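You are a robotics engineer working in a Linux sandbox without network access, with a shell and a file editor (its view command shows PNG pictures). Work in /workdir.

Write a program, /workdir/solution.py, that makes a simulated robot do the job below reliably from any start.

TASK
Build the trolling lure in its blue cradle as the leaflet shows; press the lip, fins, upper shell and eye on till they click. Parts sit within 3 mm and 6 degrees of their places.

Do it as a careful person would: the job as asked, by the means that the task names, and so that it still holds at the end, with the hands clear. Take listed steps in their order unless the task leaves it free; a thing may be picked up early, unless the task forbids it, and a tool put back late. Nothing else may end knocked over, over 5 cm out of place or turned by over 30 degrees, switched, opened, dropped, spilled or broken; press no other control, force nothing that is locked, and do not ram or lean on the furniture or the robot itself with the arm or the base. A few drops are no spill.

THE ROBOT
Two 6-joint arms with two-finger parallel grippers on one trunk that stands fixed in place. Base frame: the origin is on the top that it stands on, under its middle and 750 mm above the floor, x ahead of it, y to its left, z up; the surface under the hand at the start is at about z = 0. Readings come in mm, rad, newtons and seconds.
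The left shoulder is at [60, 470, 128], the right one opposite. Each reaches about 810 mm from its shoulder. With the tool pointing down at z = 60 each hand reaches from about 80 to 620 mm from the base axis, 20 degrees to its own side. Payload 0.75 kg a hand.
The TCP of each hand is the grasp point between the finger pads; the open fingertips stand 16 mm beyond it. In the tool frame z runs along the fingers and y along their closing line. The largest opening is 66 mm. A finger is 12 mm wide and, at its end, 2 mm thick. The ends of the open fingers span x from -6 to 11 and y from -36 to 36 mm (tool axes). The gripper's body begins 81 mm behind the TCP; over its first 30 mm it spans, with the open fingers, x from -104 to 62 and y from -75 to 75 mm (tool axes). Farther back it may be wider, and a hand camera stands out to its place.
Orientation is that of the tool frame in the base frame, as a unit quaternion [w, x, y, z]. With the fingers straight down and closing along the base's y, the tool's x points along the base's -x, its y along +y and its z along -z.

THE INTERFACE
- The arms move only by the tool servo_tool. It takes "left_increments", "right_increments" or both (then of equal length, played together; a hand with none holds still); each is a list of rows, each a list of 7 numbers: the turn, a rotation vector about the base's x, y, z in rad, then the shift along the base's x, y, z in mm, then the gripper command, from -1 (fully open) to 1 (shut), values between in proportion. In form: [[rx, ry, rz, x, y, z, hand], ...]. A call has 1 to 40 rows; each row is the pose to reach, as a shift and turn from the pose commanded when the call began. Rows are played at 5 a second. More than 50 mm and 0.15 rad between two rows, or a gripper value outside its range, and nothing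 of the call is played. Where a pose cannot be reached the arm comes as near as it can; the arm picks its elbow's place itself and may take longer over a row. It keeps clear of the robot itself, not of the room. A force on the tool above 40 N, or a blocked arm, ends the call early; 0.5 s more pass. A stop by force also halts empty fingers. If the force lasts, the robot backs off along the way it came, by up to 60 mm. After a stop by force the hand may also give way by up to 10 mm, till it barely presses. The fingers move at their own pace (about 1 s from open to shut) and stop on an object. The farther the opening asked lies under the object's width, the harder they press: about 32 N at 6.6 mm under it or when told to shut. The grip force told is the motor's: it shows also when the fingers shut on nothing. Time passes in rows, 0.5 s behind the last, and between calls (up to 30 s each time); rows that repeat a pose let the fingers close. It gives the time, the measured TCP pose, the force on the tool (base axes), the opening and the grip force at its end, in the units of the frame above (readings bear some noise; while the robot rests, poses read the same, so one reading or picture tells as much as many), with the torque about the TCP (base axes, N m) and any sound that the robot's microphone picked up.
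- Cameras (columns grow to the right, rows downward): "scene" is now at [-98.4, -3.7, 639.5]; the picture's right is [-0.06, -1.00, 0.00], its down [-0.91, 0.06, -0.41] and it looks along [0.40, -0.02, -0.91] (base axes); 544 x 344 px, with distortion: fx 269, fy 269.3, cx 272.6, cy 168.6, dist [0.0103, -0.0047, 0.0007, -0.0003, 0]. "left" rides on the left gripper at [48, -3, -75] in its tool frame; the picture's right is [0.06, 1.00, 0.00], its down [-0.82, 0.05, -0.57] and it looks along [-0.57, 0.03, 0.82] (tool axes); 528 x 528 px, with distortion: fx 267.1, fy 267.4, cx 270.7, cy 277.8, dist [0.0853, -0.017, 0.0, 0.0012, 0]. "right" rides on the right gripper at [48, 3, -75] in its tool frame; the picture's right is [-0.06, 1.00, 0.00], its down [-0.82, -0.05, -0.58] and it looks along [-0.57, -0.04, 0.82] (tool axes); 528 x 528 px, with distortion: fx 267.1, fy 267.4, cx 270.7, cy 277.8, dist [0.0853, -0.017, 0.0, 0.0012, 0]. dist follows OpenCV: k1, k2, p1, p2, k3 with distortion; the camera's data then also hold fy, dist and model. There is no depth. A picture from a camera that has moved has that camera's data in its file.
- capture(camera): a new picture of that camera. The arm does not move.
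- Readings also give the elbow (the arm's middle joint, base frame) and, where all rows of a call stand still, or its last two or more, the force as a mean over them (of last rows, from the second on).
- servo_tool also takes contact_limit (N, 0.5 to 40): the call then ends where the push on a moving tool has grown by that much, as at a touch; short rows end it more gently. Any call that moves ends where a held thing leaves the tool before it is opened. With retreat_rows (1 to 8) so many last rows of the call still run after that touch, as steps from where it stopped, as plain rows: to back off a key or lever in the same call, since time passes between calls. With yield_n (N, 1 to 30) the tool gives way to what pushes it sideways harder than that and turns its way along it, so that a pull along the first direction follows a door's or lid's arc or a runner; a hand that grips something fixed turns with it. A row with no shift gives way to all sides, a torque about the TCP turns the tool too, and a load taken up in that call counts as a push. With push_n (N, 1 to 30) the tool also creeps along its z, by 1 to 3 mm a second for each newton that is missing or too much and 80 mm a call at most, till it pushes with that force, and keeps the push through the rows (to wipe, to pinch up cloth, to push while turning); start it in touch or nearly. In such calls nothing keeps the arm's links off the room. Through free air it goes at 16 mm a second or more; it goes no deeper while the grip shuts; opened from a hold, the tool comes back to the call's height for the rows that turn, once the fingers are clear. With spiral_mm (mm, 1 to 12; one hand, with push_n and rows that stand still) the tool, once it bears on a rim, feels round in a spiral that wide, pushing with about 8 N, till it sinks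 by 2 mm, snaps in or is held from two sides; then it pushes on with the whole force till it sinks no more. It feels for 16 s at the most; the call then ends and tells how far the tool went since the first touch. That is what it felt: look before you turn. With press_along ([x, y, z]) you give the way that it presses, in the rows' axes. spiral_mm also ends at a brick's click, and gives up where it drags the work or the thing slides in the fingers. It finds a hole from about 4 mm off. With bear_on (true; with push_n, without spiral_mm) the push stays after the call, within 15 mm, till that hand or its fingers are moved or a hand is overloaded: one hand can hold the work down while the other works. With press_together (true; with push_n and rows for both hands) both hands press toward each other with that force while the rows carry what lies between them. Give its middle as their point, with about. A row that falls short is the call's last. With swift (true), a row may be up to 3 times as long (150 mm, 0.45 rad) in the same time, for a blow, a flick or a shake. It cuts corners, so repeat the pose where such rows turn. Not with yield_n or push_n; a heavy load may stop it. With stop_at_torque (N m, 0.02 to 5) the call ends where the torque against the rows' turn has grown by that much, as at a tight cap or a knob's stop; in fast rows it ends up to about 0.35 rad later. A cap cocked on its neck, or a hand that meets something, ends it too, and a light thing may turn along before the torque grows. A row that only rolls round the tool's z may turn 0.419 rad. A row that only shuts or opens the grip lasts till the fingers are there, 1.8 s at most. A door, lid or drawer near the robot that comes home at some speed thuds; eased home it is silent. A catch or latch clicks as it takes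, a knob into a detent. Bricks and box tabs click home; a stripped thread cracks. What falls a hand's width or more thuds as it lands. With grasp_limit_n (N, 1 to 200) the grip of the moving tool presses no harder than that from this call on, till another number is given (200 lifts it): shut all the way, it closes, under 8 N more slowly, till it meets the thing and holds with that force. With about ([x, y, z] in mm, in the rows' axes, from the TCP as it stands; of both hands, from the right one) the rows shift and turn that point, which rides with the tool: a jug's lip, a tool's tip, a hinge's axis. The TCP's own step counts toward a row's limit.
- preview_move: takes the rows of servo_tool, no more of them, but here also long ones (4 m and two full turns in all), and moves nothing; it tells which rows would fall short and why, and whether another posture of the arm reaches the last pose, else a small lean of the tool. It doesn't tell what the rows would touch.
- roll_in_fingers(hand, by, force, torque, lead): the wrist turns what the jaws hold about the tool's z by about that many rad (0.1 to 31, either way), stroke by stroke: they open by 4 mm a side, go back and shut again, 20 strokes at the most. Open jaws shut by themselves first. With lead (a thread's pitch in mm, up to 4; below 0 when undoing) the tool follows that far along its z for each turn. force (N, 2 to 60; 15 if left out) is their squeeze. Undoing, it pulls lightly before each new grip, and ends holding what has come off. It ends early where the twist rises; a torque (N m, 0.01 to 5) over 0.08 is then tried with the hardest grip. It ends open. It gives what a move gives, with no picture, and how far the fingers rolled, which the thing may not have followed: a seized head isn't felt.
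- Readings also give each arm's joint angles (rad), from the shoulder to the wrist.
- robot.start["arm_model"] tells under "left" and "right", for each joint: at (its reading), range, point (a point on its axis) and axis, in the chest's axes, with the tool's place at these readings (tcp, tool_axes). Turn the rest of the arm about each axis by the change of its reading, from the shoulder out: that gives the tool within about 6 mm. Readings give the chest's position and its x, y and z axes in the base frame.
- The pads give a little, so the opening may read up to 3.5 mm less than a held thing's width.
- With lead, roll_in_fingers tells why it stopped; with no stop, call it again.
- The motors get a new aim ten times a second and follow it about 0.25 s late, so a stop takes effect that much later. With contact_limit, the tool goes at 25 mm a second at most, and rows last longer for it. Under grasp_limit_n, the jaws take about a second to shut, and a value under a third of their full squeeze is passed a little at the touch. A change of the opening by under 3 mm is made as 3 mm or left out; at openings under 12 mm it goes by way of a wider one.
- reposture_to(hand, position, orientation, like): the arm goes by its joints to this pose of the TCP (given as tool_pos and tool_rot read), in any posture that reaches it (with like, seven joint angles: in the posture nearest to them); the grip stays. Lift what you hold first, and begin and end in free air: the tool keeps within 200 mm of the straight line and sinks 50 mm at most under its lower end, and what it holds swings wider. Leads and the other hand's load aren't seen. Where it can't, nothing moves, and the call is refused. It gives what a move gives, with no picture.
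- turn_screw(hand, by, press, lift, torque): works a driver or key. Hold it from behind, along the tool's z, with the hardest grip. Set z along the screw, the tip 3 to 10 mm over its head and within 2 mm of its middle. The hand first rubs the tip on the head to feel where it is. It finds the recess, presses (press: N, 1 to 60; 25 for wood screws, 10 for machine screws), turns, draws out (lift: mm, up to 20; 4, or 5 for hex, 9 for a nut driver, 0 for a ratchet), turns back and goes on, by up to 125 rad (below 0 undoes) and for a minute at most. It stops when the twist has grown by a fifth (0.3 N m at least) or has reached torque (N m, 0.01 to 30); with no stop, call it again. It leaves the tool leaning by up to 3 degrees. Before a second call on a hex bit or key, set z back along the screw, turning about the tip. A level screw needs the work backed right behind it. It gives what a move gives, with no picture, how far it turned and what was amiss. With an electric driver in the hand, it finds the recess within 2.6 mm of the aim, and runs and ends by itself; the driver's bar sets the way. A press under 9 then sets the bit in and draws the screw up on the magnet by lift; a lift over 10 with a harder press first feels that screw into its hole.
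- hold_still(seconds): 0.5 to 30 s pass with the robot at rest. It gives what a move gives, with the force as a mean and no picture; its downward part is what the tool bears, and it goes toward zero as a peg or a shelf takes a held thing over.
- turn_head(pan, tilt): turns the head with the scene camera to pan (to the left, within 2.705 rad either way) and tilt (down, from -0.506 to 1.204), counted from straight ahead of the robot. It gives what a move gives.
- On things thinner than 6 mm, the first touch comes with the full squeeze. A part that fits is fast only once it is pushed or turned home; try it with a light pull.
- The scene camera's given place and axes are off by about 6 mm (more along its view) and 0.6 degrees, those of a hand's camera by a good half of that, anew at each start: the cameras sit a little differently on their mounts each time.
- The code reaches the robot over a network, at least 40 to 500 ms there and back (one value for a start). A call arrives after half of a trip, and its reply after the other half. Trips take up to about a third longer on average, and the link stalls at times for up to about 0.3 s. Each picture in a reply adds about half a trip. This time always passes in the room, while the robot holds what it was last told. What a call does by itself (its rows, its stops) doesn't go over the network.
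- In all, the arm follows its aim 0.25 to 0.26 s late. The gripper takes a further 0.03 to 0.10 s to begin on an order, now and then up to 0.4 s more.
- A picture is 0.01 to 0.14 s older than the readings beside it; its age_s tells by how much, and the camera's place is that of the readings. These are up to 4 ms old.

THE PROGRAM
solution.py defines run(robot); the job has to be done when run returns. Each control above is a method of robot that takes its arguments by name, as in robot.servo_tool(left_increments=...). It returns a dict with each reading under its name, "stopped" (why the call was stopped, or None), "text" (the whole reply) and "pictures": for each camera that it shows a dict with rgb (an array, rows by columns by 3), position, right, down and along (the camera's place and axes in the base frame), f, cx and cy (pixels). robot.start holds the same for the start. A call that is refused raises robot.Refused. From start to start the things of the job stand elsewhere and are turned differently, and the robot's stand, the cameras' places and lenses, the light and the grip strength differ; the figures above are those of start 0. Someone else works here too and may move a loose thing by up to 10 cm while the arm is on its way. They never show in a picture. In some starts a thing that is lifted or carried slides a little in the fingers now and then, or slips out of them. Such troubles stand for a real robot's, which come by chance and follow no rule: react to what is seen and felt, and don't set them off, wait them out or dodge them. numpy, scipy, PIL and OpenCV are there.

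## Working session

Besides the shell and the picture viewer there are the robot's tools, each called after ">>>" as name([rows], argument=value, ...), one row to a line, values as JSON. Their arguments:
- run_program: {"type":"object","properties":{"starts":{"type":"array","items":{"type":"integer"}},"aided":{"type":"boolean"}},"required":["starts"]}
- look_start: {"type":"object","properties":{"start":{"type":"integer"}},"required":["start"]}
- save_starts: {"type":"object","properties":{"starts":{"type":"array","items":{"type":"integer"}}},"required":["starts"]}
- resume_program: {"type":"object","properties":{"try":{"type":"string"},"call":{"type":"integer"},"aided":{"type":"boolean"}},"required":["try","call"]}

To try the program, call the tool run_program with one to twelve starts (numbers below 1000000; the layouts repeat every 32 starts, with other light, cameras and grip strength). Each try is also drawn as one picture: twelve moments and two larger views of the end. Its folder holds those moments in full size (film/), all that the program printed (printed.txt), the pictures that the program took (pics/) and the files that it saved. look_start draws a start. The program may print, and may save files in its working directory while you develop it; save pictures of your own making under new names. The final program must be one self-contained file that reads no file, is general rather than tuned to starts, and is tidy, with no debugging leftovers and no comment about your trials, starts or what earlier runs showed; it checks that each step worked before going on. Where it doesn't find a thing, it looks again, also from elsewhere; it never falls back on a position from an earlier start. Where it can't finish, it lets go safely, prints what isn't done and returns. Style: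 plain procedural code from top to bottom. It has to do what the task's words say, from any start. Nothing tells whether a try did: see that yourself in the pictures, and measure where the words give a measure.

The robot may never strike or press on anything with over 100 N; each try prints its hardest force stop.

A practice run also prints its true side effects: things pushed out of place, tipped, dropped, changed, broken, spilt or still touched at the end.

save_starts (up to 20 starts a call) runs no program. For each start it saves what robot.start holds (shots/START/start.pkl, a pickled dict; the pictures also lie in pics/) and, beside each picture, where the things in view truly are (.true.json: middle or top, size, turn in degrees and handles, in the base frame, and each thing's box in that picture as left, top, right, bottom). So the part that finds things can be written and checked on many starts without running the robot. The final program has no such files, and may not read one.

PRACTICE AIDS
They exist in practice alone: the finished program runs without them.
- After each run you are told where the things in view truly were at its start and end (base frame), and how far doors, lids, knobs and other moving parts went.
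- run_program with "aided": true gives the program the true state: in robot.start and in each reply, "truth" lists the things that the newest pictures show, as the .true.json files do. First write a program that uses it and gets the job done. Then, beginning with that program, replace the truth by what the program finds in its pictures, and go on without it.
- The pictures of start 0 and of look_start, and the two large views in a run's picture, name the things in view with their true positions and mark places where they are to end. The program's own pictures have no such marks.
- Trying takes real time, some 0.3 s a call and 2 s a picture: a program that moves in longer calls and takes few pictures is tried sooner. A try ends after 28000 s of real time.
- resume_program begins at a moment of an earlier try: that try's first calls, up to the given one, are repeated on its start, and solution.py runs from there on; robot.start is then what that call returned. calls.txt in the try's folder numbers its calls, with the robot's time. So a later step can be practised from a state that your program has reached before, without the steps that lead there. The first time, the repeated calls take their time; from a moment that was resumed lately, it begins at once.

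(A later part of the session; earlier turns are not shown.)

```bash
cd /workdir; cat src/f_finding.py
```

```text
# ---------------------------------------------------------------- finding the parts

# The colours a kind may have, against the mat's grey: log red over green, and log yellow over blue.
HUES = {'belly fin': (.7, 3, .1, 1.05), 'tail fin': (.6, 1.6, .6, 2.5), 'back fin': (-3, -.35, -.2, .8),
        'brass': (-.1, .55, .7, 3), 'eye': (-.1, .55, .7, 3), 'lead': (-.2, .2, -.3, .3), 'ball': (-.2, .25, -.2, .45),
        'swivel': (-.2, .25, -.3, .4), 'lip': (-.3, .15, -.35, .3), 'lower shell': (-.15, .3, -.1, .6),
        'upper shell': (-.6, 1.2, .8, 4)}
YAWS = spin(2, np.radians(np.arange(0, 360, 15)))
FLIP, ON_SIDE = spin(0, np.pi), spin(1, np.pi / 2)
ROLLS = spin(1, np.radians((0, 30, -30, 60, -60, 90)))      # a swivel's barrel lies on any of its flats


def on_peg(toward):
    """A fin lies level on its holders, or on its peg and its blade's edge with either face up."""
    tipped = [turn(0.17 * np.cross(UP, face @ unit(toward))) @ face for face in (np.eye(3), FLIP)]
    return np.vstack([YAWS] + [YAWS @ R for R in tipped])


RESTING = {'ball': YAWS[:1], 'lead': np.vstack([YAWS[:1], YAWS[:12] @ ON_SIDE]),
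           'brass': np.vstack([YAWS[:1], YAWS[:12] @ ON_SIDE]), 'swivel': np.vstack(YAWS @ ROLLS[:, None]),
           'eye': np.vstack([YAWS[:1], [FLIP], YAWS @ ON_SIDE, YAWS[::2] @ spin(1, 0.88)]),
           'lip': np.vstack([YAWS @ ON_SIDE, YAWS @ spin(0, 0.138)]), 'tail fin': on_peg((0, -1, 0))[:48],
           'belly fin': on_peg((-1, -.3, 0)), 'back fin': on_peg((1, 0, 0)),
           'lower shell': YAWS, 'upper shell': YAWS}
ANY_TILT = np.vstack([spin(1, np.radians((0, 45, 90, 135, 180)))]
                     + [spin(1, tilt) @ YAWS[::step] for tilt, step in zip(np.radians((30, 65, 115, 150)), (4, 3, 3, 4))]
                     + [ON_SIDE @ YAWS[3::3]])
# The turns that leave a part looking the same.
OVER = np.array([np.eye(3), spin(1, np.pi)])
SAME = {kind: pose(R=turns) for kinds, turns in (
    (SHAPES, OVER[:1]), (('swivel', 'lip', 'tail fin'), OVER), (('lead', 'brass'), np.vstack([YAWS, YAWS @ FLIP])),
    (('eye',), YAWS), (('ball',), np.vstack([YAWS @ spin(0, roll) for roll in (0, -.2, .2)]))) for kind in kinds}
# These look the same either way up, but click only one way up, which has to be found by trying.
KEYED = ('lip', 'tail fin')
WAYS = {kind: turns[:1] if kind in KEYED else turns for kind, turns in SAME.items()}
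# Where the kit's holders take the parts.
HOMES = {'lower shell': [pose((100, 129, 34))], 'upper shell': [pose((100, -140, 20))],
         'lead': [pose((-105, y, 21)) for y in (270, 220)], 'brass': [pose((-53, y, 20)) for y in (270, 220)],
         'ball': [pose((8, y, 24)) for y in (270, 220, 170)],
         'swivel': [pose((22, y, 23), spin(2, np.pi)) for y in (100, 38, -24)],
         'lip': [pose((28, -157.8, 31))], 'eye': [pose((28, -231.7, 20))]}
SURE = {'lower shell': .45, 'upper shell': .42, 'lead': .36, 'brass': .3, 'ball': .36, 'swivel': .45, 'lip': .48,
        'belly fin': .45, 'back fin': .45, 'tail fin': .45, 'eye': .42}
MIDDLES = {kind: (cloud.min(0) + cloud.max(0)) / 2 for kind, cloud in CLOUDS.items()}
RADII = {kind: np.linalg.norm(cloud - MIDDLES[kind], axis=1).max() for kind, cloud in CLOUDS.items()}


def middle(kind, T):
    return carry(T, MIDDLES[kind][None])[..., 0, :]


def learn_grey(hand, views):
    spots = box(np.arange(-5, 60, 10), np.arange(-300, 300, 10), MAT_TOP)
    found = [colours(view, project(view, spots))[in_sight(view, spots)] for view in views]
    ARMS[hand]['grey'] = np.median(np.log(np.vstack(found) + 6), axis=0)


def in_sight(view, points):
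    ahead = unit(points - view['pose'][:3, 3]) @ view['pose'][:3, 2] > 0.55
    return ahead & (sample(view['free'], project(view, points), False) > 0)


def has_hue(kind, view, rgb):
    red, green, blue = np.moveaxis(np.log(rgb + np.float32(6)) - ARMS[view['hand']]['grey'].astype(np.float32), -1, 0)
    low, high, dull, vivid = HUES[kind]
    redness, yellowness = red - green, (red + green) / 2 - blue
    return (low < redness) & (redness < high) & (dull < yellowness) & (yellowness < vivid)


def blocks_of(tops, bottom=MAT_TOP):
    return [box((x - a / 2, x + a / 2), (y - b / 2, y + b / 2), (bottom, top)) for x, y, a, b, top in tops]


def rim_of(x, y, length, width, top):
    """A rectangle's rim as short pieces."""
    return [piece for side in (-.5, .5) for k in np.arange(-.45, .5, .1)
            for piece in ((x + side * length, y + k * width, 0, width / 10, top),
                          (x + k * length, y + side * width, length / 10, 0, top))]


WOODEN_BLOCKS = blocks_of(HOLDERS + STANDS)
RIB_BLOCKS = blocks_of(RIBS + POSTS)
RIM_BLOCKS = blocks_of(rim_of(*PLATE)) + blocks_of(rim_of(0, 0, *2 * MAT_HALF, MAT_TOP), 0)


def floor_at(places, lure_too=True):
    """The height of the table, the mat, the cradle's plate or the lower shell's face at these places."""
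    on_plate = (np.abs(places[..., :2] - PLATE[:2]) < np.array(PLATE[2:4]) / 2).all(-1)
    floor = np.where(on_plate, PLATE[4], MAT_TOP * (np.abs(places[..., :2]) < MAT_HALF).all(-1))
    if lure_too and any(part['seat'] is not None for part in PARTS):
        x, y = np.moveaxis(places[..., :2] - CRADLE[:2, 3], -1, 0)
        floor = np.where(np.abs(x) < np.interp(y, *np.transpose(SHELL_WIDTHS), left=0, right=0), CRADLE[2, 3], floor)
    return floor


def is_grey(kind):
    return HUES[kind][0] < 0 < HUES[kind][1] and HUES[kind][2] < 0


def unexplained(views, kind, spots):
    """A map over the spots, of a kind's colour or, if it is grey, of edges that nothing known explains."""
    known = [part for part in PARTS if part['kind'] != 'lower shell' or part['seat'] is None]
    total = weights = np.zeros(spots.shape[:2])
    for view in views:
        free = without(view, known, 10)['free']
        for block in WOODEN_BLOCKS + is_grey(kind) * (RIB_BLOCKS + RIM_BLOCKS * (kind != 'ball')):
            blot(free, view, block, 7)
        pixels = project(view, spots)
        if kind == 'ball':
            signs = 2 * shine(view, spots - 2 * UP)
        elif is_grey(kind):
            plain = cv2.morphologyEx(view['smooth'], cv2.MORPH_OPEN, np.ones((3, 3)))
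            plain = cv2.GaussianBlur(np.log(plain / np.float32(64) + 12), (0, 0), 0.8)
            edges = np.sqrt(sum(cv2.Sobel(plain, cv2.CV_32F, *k) ** 2 for k in ((1, 0), (0, 1))).mean(2)) / 8
            signs = np.clip((sample(edges, pixels) - .015) / .05, 0, 1)
        else:
            signs = has_hue(kind, view, colours(view, pixels))
        near = np.minimum(150 / np.linalg.norm(spots - view['pose'][:3, 3], axis=-1), 1) ** 2
        weight = in_sight(dict(view, free=free), spots) * near
        total, weights = total + weight * signs, weights + weight
    return cv2.GaussianBlur(total, (0, 0), 1) / (cv2.GaussianBlur(weights, (0, 0), 1) + 0.1)


def best_views(views, place, count=4):
    """The nearest views that show a place, from differing sides."""
    around = place + box((-7, 7), (-7, 7), (0,))
    showing = [view for view in views if in_sight(view, around).sum() >= 3]
    chosen = []
    for view in sorted(showing, key=lambda view: np.linalg.norm(view['pose'][:3, 3] - place)):
        if all(np.linalg.norm(view['pose'][:3, 3] - other['pose'][:3, 3]) > 15 for other in chosen):
            chosen.append(view)
    return chosen[:count]


def slide_over(kind, views, T, shifts):
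    """The best of these shifts of a pose, by the edges under its outline, and its score."""
    total, count = 0, 10
    for view in views:
        points, at, normal, bright = silhouette(kind, view, T)
        points, at, normal, bright = (column[::len(at) // 30 + 1] for column in (points, at, normal, bright))
        guides = carry(T, points if 'shell' in kind else MIDDLES[kind][None])
        moved = at + project(view, guides + shifts[:, None]) - project(view, guides)
        if len(at):
            apart = 1.5 + RADII[kind] / 20
            inside, outside = colours(view, moved - apart * normal), colours(view, moved + apart * normal)
            step = contrast(inside, outside, bright, SHAPES[kind][1]) * 60 / ((inside + outside).mean(-1) / 2 + 12)
            total, count = total + np.clip(step / 20, -0.3, 1).sum(1), count + len(at)
    return (total.max() / count, shifted(T, shifts[total.argmax()])) if count > 10 else (0.0, T)


def likeness(kind, views, T):
    """The share of the part's body that shows the part's colour. Glare may pale a colour in some of the views."""
    body = carry(T, MIDDLES[kind] + 0.8 * (CLOUDS[kind][::len(CLOUDS[kind]) // 100] - MIDDLES[kind]))
    seen = [has_hue(kind, view, colours(view, project(view, body))[in_sight(view, body)]) for view in views]
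    shares = [like.mean() for like in seen if len(like) > 10] or [0]
    return np.mean(shares) if is_grey(kind) else max(shares)


def shine(view, places):
    """How much of a highlight shows where balls at these places would mirror the lamps overhead, from 0 to 1."""
    mirror = places + 6 * unit(unit(view['pose'][:3, 3] - places) + UP)
    return sample(view['glint'], project(view, mirror)) / 255


def by_shine(views, T):
    """A ball's pose moved to where its highlight shows best, and how well."""
    places = T[:3, 3] + box(np.arange(-5, 5.1, 0.5), np.arange(-5, 5.1, 0.5), 0)
    seen = np.array([in_sight(view, places) for view in views] + [0 * places[:, 0]])
    level = sum(shine(view, places) * weight for view, weight in zip(views, seen)) / (seen.sum(0) + 0.3)
    best = cv2.GaussianBlur(level.reshape(21, 21), (0, 0), 2).argmax()
    return pose(places[best], T[:3, :3]), level[best]


def outshines(views, place, radii=(5.5, 7.5)):
    """How much brighter the middle of a ball at this place is than the most of it and its rim, from 0 to 1."""
    inner = place + box(*[np.linspace(-2.8, 2.8, 7)] * 3)
    ratios = [0.0]
    for view in views:
        ray = unit(place - view['pose'][:3, 3])
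        across = unit(np.cross(ray, (1, 0, 0)))
        rim = place + lathe([(radius, 0) for radius in radii]) @ np.array([across, np.cross(ray, across), ray])
        values = [colours(view, project(view, points)).min(-1) + 12 for points in (inner, rim)]
        ratios.append(np.percentile(values[0], 99) / max(np.percentile(values[0], 65), np.percentile(values[1], 80)))
    return np.clip((np.mean(ratios[1:] or ratios) - 1.05) / 0.4, 0, 1)


def by_ring(views, T):
    """A swivel's pose rolled onto the flat at which its bright ring shows best."""
    centre, ring = carry(T, np.array([[0, 23, 0]])), lathe([(4.9, 0)], 24)[np.r_[:15, 22:24]] + [0, 23, 0]
    total = 0.05 * (np.arange(len(ROLLS)) == 0)
    for view in views:
        if in_sight(view, carry(T, ring)).mean() > 0.8:
            scale = view['focal'][0] / np.linalg.norm(view['pose'][:3, 3] - centre)
            at = project(view, carry(T @ pose(R=ROLLS), ring))[:, None]
            outward = unit(at - project(view, centre))
            at = at + scale * box(np.arange(-1.5, 1.6, .25), np.arange(-1.5, 1.6, .25), 0)[:, None, :2]
            on, *beside = (np.log(colours(view, at + scale * by * outward).mean(-1) + 12) for by in (0, 1.6, -1.6))
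            total = total + np.clip(on - np.max(beside, axis=0), 0, 0.6).mean(-1).max(-1)
    return T @ pose(R=ROLLS[total.argmax()])


def by_pupil(views, T):
    """The pose of an eye near T, of all the ways it may lie, that its outline and its black pupil bear out best."""
    head, fits = pose((0, 0, 3.5)), []
    for R in RESTING['eye']:
        fitted, score = fit_part('eye', views, pose((T @ head)[:3, 3], R) @ inverse(head), [.08] * 3 + [2] * 3, (4, 3, 2))
        for view in views:
            pupil, iris = (np.percentile(colours(view, project(view, carry(fitted, lathe([ring]))))[:, 0], share) + 12
                           for ring, share in (((1.8, 9), 50), ((5, 7.8), 30)))
            facing = np.clip(fitted[:3, 2] @ unit(view['pose'][:3, 3] - T[:3, 3]) / 0.3, 0, 1)
            score += facing * np.clip(np.log(iris / pupil) - 0.3, -0.3, 0.3) / len(views)
        fits.append((score, fitted))
    return max(fits, key=lambda fit: fit[0])[1]


def even_top(views, T):
    """Whether a weight at T stands upright and shows one even shade all over its top."""
    top = T[:3, 3] + lathe([(1, 11), (3.5, 11)])
    shades = [np.log(colours(view, project(view, top)).mean(-1) + 6).std() for view in views]
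    return abs(T[2, 2]) > 0.9 and np.median(shades or [1]) < 0.06


def tried_at(kind, views, place, thorough=False):
    """The likeliest poses of a part of this kind at a place: at rest on the floor or, if thorough, in any way."""
    size, turns = RADII[kind], RESTING[kind]
    reach = np.linspace(-1, 1, 7) * max(size / 3, 5.4)
    shifts = box(reach, reach, (0, 6, 12) if 'fin' in kind or thorough else (0,))
    floors = np.unique(floor_at(place + box((-6, 0, 6), (-6, 0, 6), 0))) if size < 15 or thorough else [floor_at(place)]
    if kind == 'ball':
        return [pose((*place[:2], floor + 6)) for floor in floors]
    if 'shell' in kind:
        turns = (spin(2, np.radians(np.arange(0, 360, 6)))[:, None] @ spin(0, np.array([0, -.15, .15])[:1 + 2 * thorough]))
        shifts, floors = box(np.arange(-35, 36, 7), np.arange(-35, 36, 7), (0, 11, 22)), [floor_at(place)]
    elif thorough:
        turns = YAWS[::2, None] @ ANY_TILT[:len(ANY_TILT) if size > 15 else 5]
    tries = []
    for floor in floors:
        for R in turns.reshape(-1, 3, 3):
            T = pose(place - R @ MIDDLES[kind], R)
            T[2, 3] = floor - (CLOUDS[kind] @ R[2]).min()
            tries.append(slide_over(kind, views[:4 - thorough], T, shifts))
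    tries.sort(key=lambda tried: -tried[0])
    return [T for score, T in tries[:8 if thorough else 4 if size > 15 else 2] if score > 0.2]


def settled(kind, views, T, thorough=False):
    """A part fitted from a rough pose, with a score for how well the pictures bear it out."""
    if RADII[kind] > 15:
        for reaches in [(14, 11, 8)] * ('shell' in kind) + [(8, 6, 4, 3), (5, 3, 2, 2)]:
            T, share = fit_part(kind, views, T, [0.3] * 3 + [6] * 3, reaches)
    elif kind == 'ball':
        T, glint = by_shine(views, T)
        T, share = fit_part(kind, views, T, [0.1] * 3 + [0.3, 0.3, 0.1], (3, 2, 2))
        share = glint * outshines(views, T[:3, 3]) * (0.6 + min(share, 0.4))
    else:
        T, share = fit_part(kind, views, T, [0.1 + 0.2 * thorough] * 3 + [6, 6, 0.4 + 3 * thorough], (4, 3, 2, 2))
    points = carry(T, CLOUDS[kind][::4])
    if kind == 'lead':
        share *= 1.35 if even_top(views, T) else 0.9
    if RADII[kind] < 15:
        share *= min(np.mean([in_sight(view, points).mean() for view in views] or [0]) / 0.9, 1)
    floors = np.array([floor_at(points + by, False) for by in box((-3, 3), (-3, 3), 0)])
    lies = (floors.min(0) - points[:, 2]).max() < 4 and (points[:, 2] - floor_at(points)).min() < 17
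    score = share * min(likeness(kind, views, T) / 0.4, 1) * (lies or 'shell' in kind) * (1 if len(views) > 1 else 0.5)
    for other, place in WORLD['doubted'] if 'fin' not in kind else []:
        score *= 0.8 if other == kind and np.linalg.norm(place - middle(kind, T)) < 6 else 1
    return {'kind': kind, 'pose': T, 'score': score, 'hand': None, 'seat': None, 'views': views}


def levelled(kind, R, resting):
    """R tipped into the nearest of these ways of lying."""
    ups = (resting[:, 2] @ SAME[kind][:, :3, :3]).reshape(-1, 3)
    return turn(np.cross(R @ ups[(ups @ R[2]).argmax()], UP)) @ R


def rested(kind, views, T):
    """A fitted pose, or, if the pictures bear that out about as well, the like one at rest on the ground or in a holder."""
    if kind == 'ball':
        return T
    T = by_pupil(views, T) if kind == 'eye' else T
    homes = [home for home in HOMES.get(kind, []) if np.linalg.norm(home[:3, 3] - T[:3, 3]) < 4 + 4 * (kind == 'lip')]
    ways = homes[0][:3, :3] @ ROLLS[:None if kind == 'swivel' else 1] if homes else RESTING[kind]
    level = levelled(kind, T[:3, :3], ways)
    level = pose(middle(kind, T) - level @ MIDDLES[kind], level)
    points = carry(level, CLOUDS[kind])
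    ground = np.min([WORLD['ground'][cells(points + by)] for by in box((-1.5, 1.5), (-1.5, 1.5), 0)], axis=0)
    drop = homes[0][2, 3] - level[2, 3] if homes else (np.maximum(ground, floor_at(points)) - points[:, 2]).max()
    spread = [.01, .01, .1, 3, 3, .2]
    sight = np.sum([unit(view['pose'][:3, 3] - level[:3, 3]) for view in views] + [UP], axis=0)
    level, share = fit_part(kind, views, shifted(level, drop * sight / sight[2]), spread, (5, 3, 2, 2))
    if kind == 'swivel':
        level, share = fit_part(kind, views, by_ring(views, level), spread, (3, 2, 2))
    free = fit_part(kind, views, T, POSE_NOISE, (2,))[1]
    trace('rested', displacement(T, level), share, free)
    return level if -14 < drop < 5 and share > (0.9 if 'fin' in kind or drop < -5 else 0.8) * free else T


def candidates(views, kind, around, radius, thorough):
    """Fits of a kind at the places where the views show most signs of it."""
    xs, ys = (np.arange(c - r, c + r, 2.0) for c, r in zip(around, radius))
    spots = np.stack([*np.meshgrid(xs, ys, indexing='ij'), np.zeros((len(xs), len(ys)))], -1)
    open_table = cv2.erode(WORLD['walls'][cells(spots)], np.ones((7, 7))) == 0
    count = (20 if RADII[kind] < 15 else 12) if is_grey(kind) and 'shell' not in kind else 4 + 6 * (RADII[kind] < 15)
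    found, tried = [], [np.full(3, np.inf)]
    clear = [without(view, [part for part in PARTS if part['kind'] != 'lower shell' or part['seat'] is None], 3)
             for view in views]
    for height in {'lead': (8, 20), 'lip': (3, 22), 'ball': (8,)}.get(kind, (8, 20)[:1 + thorough]):
        spots[..., 2] = floor_at(spots) + height
        blur = 7.5 if (kind, height) == ('lip', 3) else max(RADII[kind] / 6, 2)
        level = cv2.GaussianBlur((unexplained(views, kind, spots) * open_table).astype(np.float32), (0, 0), blur)
        peaks = np.argwhere((level == cv2.dilate(level, np.ones((5, 5)))) & (level > 0.1))
        for place in spots[tuple(peaks[np.argsort(-level[tuple(peaks.T)])].T)][:count // (1 + 2 * thorough)]:
            if np.linalg.norm((tried - place)[:, :2], axis=1).min() > 3:
                tried.append(place)
                near = best_views(clear, place)
                found += [settled(kind, near, T, thorough) for T in tried_at(kind, near, place, thorough)]
    return found


def apart(part, other):
    """Whether a part can be where it is said to be, given another one. Things may lie on the lure."""
    if other['seat'] is not None and 'shell' in part['kind'] + other['kind']:
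        return True
    inner = [carry(one['pose'], MIDDLES[one['kind']] + 0.7 * (CLOUDS[one['kind']][::8] - MIDDLES[one['kind']]))[:, :2]
             for one in (part, other)]
    return cKDTree(inner[0]).query(inner[1])[0].min() > 1.5


def missing():
    return {kind: count for kind in SHAPES
            if (count := len(SEATS.get(kind, [0])) - sum(part['kind'] == kind for part in PARTS)) > 0}


def accept(found, least):
    for part in sorted(found, key=lambda part: -part['score']):
        if part['score'] > least * SURE[part['kind']] and part['kind'] in missing() and all(
                apart(part, other) for other in PARTS if other['hand'] is None):
            part['pose'] = rested(part['kind'], part.pop('views'), part['pose'])
            if part['kind'] in KEYED and part['pose'][2, 2] < 0:
                part['pose'] = part['pose'] @ pose(R=OVER[1])
            PARTS.append(part)


def find_parts(views, around=(0, 0), radius=(250, 480), wanted=SHAPES, thorough=False, least=1.0):
    """Adds to the known parts those of the missing ones that these views show."""
    accept([settled(kind, best_views(views, middle(kind, T)), T) for kind in missing() for T in HOMES.get(kind, [])
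            if kind in wanted and (np.abs(T[:2, 3] - around) < radius).all()], 1.3)
    for kinds in (('lower shell', 'upper shell'), ('tail fin', 'belly fin', 'back fin', 'eye', 'brass'),
                  ('lip', 'swivel'), ('ball', 'lead')):
        accept([part for kind in kinds if kind in missing() and kind in wanted
                for way in {thorough, thorough or 'fin' in kind}
                for part in candidates(views, kind, around, radius, way)], least)


def find_leaflet(views):
    """The pose of the middle of the leaflet's lower edge, or None."""
    xs, ys = np.arange(130, 220.0), np.arange(-360, 360.0)
    spots = np.stack([*np.meshgrid(xs, ys, indexing='ij'), np.zeros((len(xs), len(ys)))], -1)
    rise, weight = 0, 0.1
    for view in views:
        seen = in_sight(view, spots)
        value = np.log(colours(view, project(view, spots)).mean(-1) + 12)
        step = np.roll(value, -5, 0) - np.roll(value, 1, 0)
        rise, weight = rise + seen * np.clip(step / 0.3, -1, 1), weight + seen
    along = np.r_[np.arange(-206, 207, 4), np.outer((-1, 1), np.arange(216, 260, 4)).ravel()]
    tries = box(np.arange(154, 190), np.arange(-90, 91, 3), np.radians(np.arange(-4, 4.1, 0.5)))
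    points = np.dstack([tries[:, 1:2] + along - ys[0], tries[:, :1] - tries[:, 2:] * along - xs[0]])
    score = (sample((rise / weight).astype(np.float32), points) * np.sign(LEAFLET_HALF - np.abs(along))).mean(1)
    x, y, yaw = tries[score.argmax()]
    return pose((x, y, 0), spin(2, yaw)) if score.max() > 0.3 else None
```

```bash
cd /workdir; cat src/h_handling.py
```

```text
# ---------------------------------------------------------------- taking a part

def lure():
    return next(part for part in PARTS if part['kind'] == 'lower shell')


def views_on(part, views):
    """The views, less what the other parts hide of this one."""
    shell, centre = lure(), middle(part['kind'], part['pose'])
    if part is shell:
        return [without(view, [other for other in PARTS if other is not shell], 5) for view in views]
    others = [other for other in PARTS if other is not part and not ('shell' in other['kind'] and other['seat'] == 0)]
    return [dict(without(view, [other for other in others if (middle(other['kind'], other['pose']) - centre)
                                @ unit(view['pose'][:3, 3] - centre) > 2]), face=shell['pose']) for view in views]


def backed(T, by):
    return T @ pose((0, 0, -by))


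def gets_to(robot, hand, T):
    """Takes the hand to about T, unless it is there; tells whether it is."""
    if not is_near(tool(hand), T, 20, 0.2):
        travel(robot, hand, T)
    return is_near(tool(hand), T, 25, 0.3)


def approach(robot, hand, T):
    """Brings the fingers to T, at last along their own direction; tells whether they are there."""
    if not gets_to(robot, hand, backed(T, 27)):
        return False
    settle(robot, hand, backed(T, 16), within=1.0)
    for back in (9, 4, 1):
        step_to(robot, hand, backed(T, back)[:3, 3])
    settle(robot, hand, T, within=0.5, angle=0.1)
    return is_near(tool(hand), T, 4, 0.15)


def shut(robot, hand):
    ARMS[hand]['grip'] = 1.0
    slide(robot, hand, (0, 0, 0), hold=3, grasp_limit_n=200)


def holds(hand, width):
    return max(width - 3.6, 0.6) < ARMS[hand]['width'] < width + 1.5


def confirm(part, views):
    """Fits a lying part anew; tells whether it is still there."""
    kind, views = part['kind'], views_on(part, views)
    found = settled(kind, views, part['pose'])
    trace('confirm', part, found)
    if found['score'] < 0.7 * SURE[kind]:
        WORLD['doubted'].append((kind, middle(kind, part['pose'])))
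        return False
    part['pose'] = rested(kind, views, found['pose'])
    return True


SIDE_STEPS = pose([(0, 55, -10), (0, -55, -10), (0, 35, -35), (0, -35, -35), (-25, 0, -30), (25, 0, -30), (0, 0, -40)])


def opening(plan):
    return plan['width'] + PLAY + 3 * (plan['width'] > 40)


def inspect(robot, plan):
    """Views from both sides of the planned grasp and from above it."""
    hand, T = plan['hand'], backed(plan['tool'], 28)
    aim_grip(hand, opening(plan))
    sides = T @ SIDE_STEPS
    usable = (effort(hand, sides) < 11) & (clearance(widened(height_map(), 10), sides, hand_points(hand)) > 8)
    return [look(robot, hand) for place in [*sides[usable][:2], T] if travel(robot, hand, place)]


def take(robot, part, plan):
    """Picks a part up; tells whether the hand has it."""
    hand, T, width = plan['hand'], plan['tool'], plan['width']
    aim_grip(hand, opening(plan))
    if approach(robot, hand, T):
        trace('at', hand, T, plan['price'])
        if part['kind'] == 'lip' and width > 3:
            sink(robot, hand, T[2, 3] - 2.5, 4)
        shut(robot, hand)
        if ARMS[hand]['width'] > width + 1.5:
            trace('wide', ARMS[hand]['width'])
            open_to(robot, hand, opening(plan))
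            settle(robot, hand, backed(T, 1.5), within=0.4, angle=0.1)
            shut(robot, hand)
        trace('shut', ARMS[hand]['width'])
        if holds(hand, width):
            in_hand = inverse(tool(hand)) @ part['pose']
            in_hand[1, 3] = (inverse(T) @ part['pose'])[1, 3]
            part.update({'hand': hand, 'in hand': in_hand, 'as taken': in_hand, 'width': width, 'seat': None})
            move(robot, hand, shifted(tool(hand), 22 * UP), 6.0)
        elif ARMS[hand]['width'] < 1:
            WORLD['doubted'].append((part['kind'], middle(part['kind'], part['pose'])))
    trace('lifted', hand)
    if part['hand'] and holds(hand, width):
        return True
    WORLD['failed grasps'].append(T)
    let_go(robot, hand)
    return False


def lift(robot, hand, by):
    bear(robot, hand, 0 * UP)
    move(robot, hand, shifted(tool(hand), by * UP), 5.0)


def let_go(robot, hand):
    """Opens the fingers a little and draws them off."""
    for part in PARTS:
        if part['hand'] == hand:
            part['hand'] = None
    if touches(hand):
        bear(robot, hand, -2.5 * UP)
    open_to(robot, hand, ARMS[hand]['width'] + 1.5 + LEAVE)
    T = tool(hand)
    step_to(robot, hand, backed(T, 7)[:3, 3])
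    move(robot, hand, backed(T, 26), 6.0)


def put_down(robot, part, goal, rest=None):
    """Sets the held part down on the mat, level if it is nearly so; as planned if the hand gets there."""
    hand, kind = part['hand'], part['kind']
    for _ in range(4):
        if rest is None:
            room = room_without(part)
            rest = best_rest(hand, part, part['in hand'], part['width'], landings(hand, part, goal, room), room)[1]
        R = levelled(kind, rest[:3, :3], RESTING[kind])
        if np.trace(R.T @ rest[:3, :3]) > 2.96:
            rest = set_on(kind, np.array([*middle(kind, rest)[:2], MAT_TOP]), R)
        T, rest = rest @ inverse(part['in hand']), None
        there = gets_to(robot, hand, shifted(T, 22 * UP))
        if not holds(hand, part['width']):
            break
        if there:
            settle(robot, hand, shifted(T, 8 * UP), within=2.0, angle=0.012 if kind == 'lip' else 0.04)
            sink(robot, hand, T[2, 3] - 1.5, 4)
            break
    trace('down', displacement(T, tool(hand)), ARMS[hand]['force'])
    let_go(robot, hand)


# ---------------------------------------------------------------- watching the lure and the held part

def seat_pose(kind, seat):
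    return CRADLE if kind == 'lower shell' else lure()['pose'] @ SEATS[kind][seat]


def place_lure(T):
    """Notes where the lure is, with all that sits in it."""
    lure()['pose'] = T
    for part in PARTS:
        if part['seat'] is not None and part is not lure():
            part['pose'] = seat_pose(part['kind'], part['seat'])


def refit(part, views, spread, others, shifts):
    """The part fitted from where it was, or from one of the other poses if that does clearly better; and its share."""
    kind, views, fits = part['kind'], views_on(part, views), []
    slid = sorted((slide_over(kind, views, T, shifts) for T in others), key=lambda tried: -tried[0])
    for start in [part['pose']] + [T for _, T in slid[:2]]:
        T, share = fit_part(kind, views, start, spread, (6, 4, 3, 2, 2) if 'shell' in kind else (4, 3, 2, 2))
        far = np.linalg.norm(displacement(part['pose'], T).reshape(2, 3), axis=1) @ [0.4, 0.01]
        fits.append((share - 0.08 * bool(fits) - far * min(2 * fits[0][1] if fits else 1, 1), share, T))
    _, share, T = max(fits, key=lambda fit: fit[0])
    return T, share


def see_lure(views):
    """Fits the lure anew; tells whether it lies home in its cradle."""
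    top = next((part for part in PARTS if part['kind'] == 'upper shell' and part['seat'] is not None), lure())
    spread = np.array([.02, .04 if top is lure() else .004, .01, 1.5, 1.5, 1.5])
    T, share = refit(top, views, spread, CRADLE @ pose(R=spin(0, np.arange(-.2, .21, .05))),
                     box((0,), np.arange(-16, 17, 2), np.arange(0, 9, 2)))
    if share < 0.55:
        upset = CRADLE @ pose(R=turn(box((-.08, 0, .08), np.arange(-.5, .51, .125), 0)))
        wide = refit(top, views, 4 * spread, upset, box(np.arange(-12, 13, 3), np.arange(-24, 25, 3), (0, 3, 6)))
        T, share = wide if wide[1] > max(share + 0.15, 0.45) else (T, share)
    trace('lure', T, share)
    if share > 0.25:
        place_lure(T)
    off = np.abs(gap(CRADLE, lure()['pose']))
    return (off < np.array([0.02, 0.075, 0.04, 2.5, 2.5, 2]) + (top is not lure()) * np.array([.02, 0, 0, 0, 1, 4])).all()


def see_held(part, views, jolted):
    """Fits a held part anew, also where it has slid. Lead shows too faintly for a wide search, and a ball needs none."""
    kind, T = part['kind'], tool(part['hand'])
    axes = np.kron(np.eye(2), T[:3, :3])
    spread = axes @ np.diag(np.square([.05, .06, .05, 2, .6, 2])) @ axes.T
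    if kind == 'lead' and not jolted:
        fitted, share = fit_part(kind, views_on(part, views), T @ part['as taken'], spread / 40, (3, 2, 2))
    else:
        fitted, share = refit(part, views, spread, T @ pose(R=spin(1, np.arange(-.3, .31, .1))) @ part['in hand'],
                              box(np.arange(-6, 6.1), (0,), np.arange(-6, 6.1)) @ T[:3, :3].T)
    trace('held', inverse(T) @ fitted, part['in hand'], share)
    if share > 0.25 and kind != 'ball':
        in_hand = inverse(T) @ fitted
        swing = turn_vector(in_hand[:3, :3] @ part['as taken'][:3, :3].T)[1]
        if 'shell' in kind and abs(swing) > 0.07:
            # A shell may swing freely about the closing line; it then levels itself as it is set down.
            pivot = pose((0, 0, min(inverse(part['as taken'])[2, 3], 0)))
            in_hand = pivot @ pose(R=spin(1, -swing)) @ inverse(pivot) @ in_hand
            trace('swing', swing)
        part['pose'], part['in hand'] = T @ in_hand, in_hand


# ---------------------------------------------------------------- putting a part in its place

CLICKING = {'lip': (0, 8.5, 7), 'belly fin': (0, 0, 6), 'back fin': (0, 0, 6), 'tail fin': (0, 0, 6),
            'upper shell': (0, 5, 18.7), 'eye': (0, 0, 9.3)}      # and where a finger presses each
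# The lip enters its slot with its inner corner first, and a little outside its place.
LIP_ENTRY = pose((0, 1.0, 0), spin(0, 0.03))


def aim_pose(part, seat, height):
    """The held part's pose at this height on its way into its seat."""
    goal = seat_pose(part['kind'], seat)
    entry = goal @ LIP_ENTRY if part['kind'] == 'lip' else goal
    return shifted(nearest_same(part['kind'], part['pose'], entry), height * goal[:3, 2])


def height_over(part, seat):
    return gap(seat_pose(part['kind'], seat), part['pose'])[5]


def bring(robot, part, seat):
    """Carries the held part over its seat, with the other hand watching; tells whether it got there."""
    hand, kind, goal = part['hand'], part['kind'], seat_pose(part['kind'], seat)
    prices, T = fittings(hand, kind, goal, inverse(part['in hand'])[None], part['width'], room_without(part))
    best = (np.minimum(prices, 50 + effort(hand, T)) + 0.1 * way_to(hand, T)).argmin()
    there = gets_to(robot, hand, shifted(T[best, 0], (ENTRY[kind] + 13) * UP)) and holds(hand, part['width'])
    if there:
        watch(robot, OTHER[hand], middle(kind, goal) + 10 * UP, goal[:3, 0] * (kind == 'lip'))
    return there


def line_up(robot, part, seat, jolted):
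    """Lines the held part up just over its seat, by both cameras; tells whether it is there and still in the hand."""
    hand, kind = part['hand'], part['kind']
    angle = 0.008 if 'shell' in kind else 0.02 if kind == 'lip' else 0.03
    for attempt in range(5):
        views = [look(robot, side) for side in HANDS]
        if kind != 'lower shell':
            see_lure(views)
        see_held(part, views, jolted)
        aim, point = aim_pose(part, seat, ENTRY[kind] + 2.5), part['in hand'][:3, 3]
        T, miss = aim @ inverse(part['in hand']), displacement(part['pose'], aim)
        trace('miss', miss)
        if np.hypot(*miss[3:5]) < 0.6 and abs(miss[5]) < 1.5 and np.linalg.norm(miss[:3]) < 1.5 * angle:
            break
        if np.linalg.norm(miss[:3]) > angle * (1.5 if attempt else 1) and joint_room(hand, T) > -0.1:
            settle(robot, hand, shifted(T, 9 * UP), point, 9, angle)
        if part['pose'][2, 3] > aim[2, 3] + 7:
            step_to(robot, hand, aim[:3, 3] + 3 * UP, point)
        settle(robot, hand, T, point, 0.35, 4)
        if ARMS[hand]['force'][2] > 8:
            trace('bumped')
            lift(robot, hand, 6)
            jolted = True
        if not holds(hand, part['width']):
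            return False
    return is_near(part['pose'], aim, 4, 0.12)


def lower(robot, part, seat):
    """Lowers the held part into its seat, feeling for it if it lands on the rim; tells whether it went in."""
    hand, kind, point = part['hand'], part['kind'], part['in hand'][:3, 3]
    for height in (ENTRY[kind] + 0.3, ENTRY[kind] - 2):
        step_to(robot, hand, aim_pose(part, seat, height)[:3, 3], point)
    bottom = tool(hand)[2, 3] - height_over(part, seat) + LOWEST[kind]
    inside = max(ENTRY[kind] - 2.8, RELEASE[kind] + 1)
    sink(robot, hand, bottom)
    trace('low', gap(seat_pose(kind, seat), part['pose'])[3:], ARMS[hand]['force'])
    if height_over(part, seat) > inside and kind != 'lower shell':
        feel(robot, hand)
        sink(robot, hand, bottom)
        trace('felt', gap(seat_pose(kind, seat), part['pose'])[3:], ARMS[hand]['force'])
    return height_over(part, seat) < inside


def rock(robot, hand):
    """Pushes the held lure down and toward each of the cradle's stops, so that it drops between them."""
    for force in ((0, 0, -8), (0, 17, -8), (0, -17, -8), (0, 5, -8)):
        bear(robot, hand, np.array(force, float))
        trace('rock', tool(hand)[:3, 3], ARMS[hand]['force'])


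def press(robot, hand, clicks, most):
    """Presses down harder and harder, till more than so many clicks have been heard."""
    for force in range(12, most + 1, 3):
        if WORLD['clicks'] > clicks or ARMS[hand]['force'][2] < force - 1 and bear(robot, hand, -force * UP)['stopped']:
            break
        trace('press', force, tool(hand)[:3, 3], ARMS[hand]['force'].round())


def poke(robot, hand, part, clicks):
    """Presses a part that sits in its seat with the ends of the shut fingers, till it clicks; this hand's if it can."""
    T = pose(carry(part['pose'], np.array([CLICKING[part['kind']]]))[0] + 3 * UP, tool_turns((0, 10, 20, 30)))
    across, room = np.abs(T[:, :3, 0] @ part['pose'][:3, 1]) * (part['kind'] == 'lip'), room_without(part)
    prices = np.array([np.minimum(strain(side, T, 2, 0, room), 50 + effort(side, backed(T, 25))) + 0.3 * way_to(side, T)
                       + 6 * across + 10 * (1 + T[:, 2, 2]) + 4 * (side != hand) for side in HANDS])
    hand, T = HANDS[prices.min(1).argmin()], T[prices.min(0).argmin()]
    ARMS[hand]['grip'] = 1.0
    if travel(robot, hand, backed(T, 25)):
        if approach(robot, hand, T):
            sink(robot, hand, T[2, 3] - 5)
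            trace('poke', tool(hand)[:3, 3] - T[:3, 3] + 3 * UP, ARMS[hand]['force'])
            press(robot, hand, clicks, 24 if part['kind'] == 'lip' else 30)
        bear(robot, hand, 0 * UP)
        move(robot, hand, backed(T, 24), 6.0)
    return hand


def put_in(robot, part, seat, clicks):
    """Puts the held part into its seat, presses it home and lets go; tells whether it may be there now."""
    hand, kind, went_in = part['hand'], part['kind'], False
    for attempt in range(4):
        if bring(robot, part, seat) and line_up(robot, part, seat, attempt > 0):
            went_in = lower(robot, part, seat) or WORLD['clicks'] > clicks
        if went_in or not holds(hand, part['width']):
            break
        lift(robot, hand, 10)
    if not holds(hand, part['width']):
        trace('LOST', part)
        went_in = 'shell' not in kind and np.hypot(*gap(seat_pose(kind, seat), part['pose'])[3:5]) < 8
    elif not went_in:
        put_down(robot, part, seat_pose(kind, seat))
    elif kind == 'lower shell':
        rock(robot, hand)
    elif kind in CLICKING:
        if kind == 'lip' and WORLD['clicks'] == clicks:
            inward = seat_pose(kind, seat) @ pose((0, -0.7, height_over(part, seat)))
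            step_to(robot, hand, inward[:3, 3], part['in hand'][:3, 3])
        press(robot, hand, clicks, 24)
    if part['hand']:
        let_go(robot, hand)
    if went_in:
        part['seat'], part['pose'] = seat, seat_pose(kind, seat)
    return went_in


def reseat(robot):
    """Takes the lure by its sides, where it rides on one of the cradle's stops, and rocks it in; gives the idle hand."""
    T = lure()['pose'] @ np.array([row[0] for row in GRASPS['lower shell']])
    _, hand, best = min((price, hand, best) for hand in HANDS
                        for best, price in enumerate(effort(hand, T) + 0.1 * way_to(hand, T) + 0.02 * T[:, 1, 3]))
    aim_grip(hand, 66)
    travel(robot, hand, backed(T[best], 32))
    if approach(robot, hand, T[best]):
        shut(robot, hand)
    if holds(hand, 54):
        goal, off = CRADLE @ inverse(lure()['pose']) @ T[best], np.abs(gap(CRADLE, lure()['pose']))
        if np.hypot(*off[3:5]) > 2 or off[1] > 0.05:
            settle(robot, hand, shifted(goal, 8 * UP), within=0.6)
        sink(robot, hand, goal[2, 3])
        rock(robot, hand)
        place_lure(CRADLE)
    let_go(robot, hand)
    return OTHER[hand]


def lure_is_home(robot, watcher=None):
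    """Looks whether the lure lies home in its cradle, and puts that right; gives the views that show it so, if any.

    A watcher is sent for if neither hand sees both ends."""
    ends = carry(CRADLE, box(0, (-80, 80), 0))
    for _ in range(4):
        views = [look(robot, hand) for hand in HANDS]
        if watcher and not any(in_sight(view, ends).all() for view in views) and watch(robot, watcher, CRADLE[:3, 3]):
            views.append(look(robot, watcher))
        WORLD['lure home'] = see_lure(views)
        if WORLD['lure home']:
            return views
        trace('reseat')
        watcher = reseat(robot)
    return []


def lies_rolled(part, views):
    """Whether a seated swivel's ring stands at a slant; its pose is then noted so."""
    T = by_ring(views_on(part, views), part['pose']) if part['kind'] == 'swivel' else part['pose']
    if is_near(T, part['pose'], 1, 0.1):
        return False
    part['pose'], part['seat'] = T, None
    trace('rolled')
    return True


def sits(part, views):
    """Whether the views show a part in its seat. The seats' own rims must not pass for a ball or a swivel's barrel."""
    kind, T = part['kind'], part['pose']
    views = [view for view in views_on(part, views) if in_sight(view, carry(T, CLOUDS[kind][::20])).mean() > 0.4]
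    if kind == 'ball':
        T, glint = by_shine(views, T)
        share = glint * outshines(views, T[:3, 3], (4,)) * is_near(T, part['pose'], 4, 1)
    else:
        views = [without(view, [{'kind': 'ball', 'pose': T}] * (kind == 'swivel'), 8) for view in views]
        T, share = fit_part(kind, views, T, [.02] * 3 + [.5, .5, .7], (3, 2, 2))
    trace('seat', displacement(part['pose'], T), share, len(views))
    return share > 0.3
```

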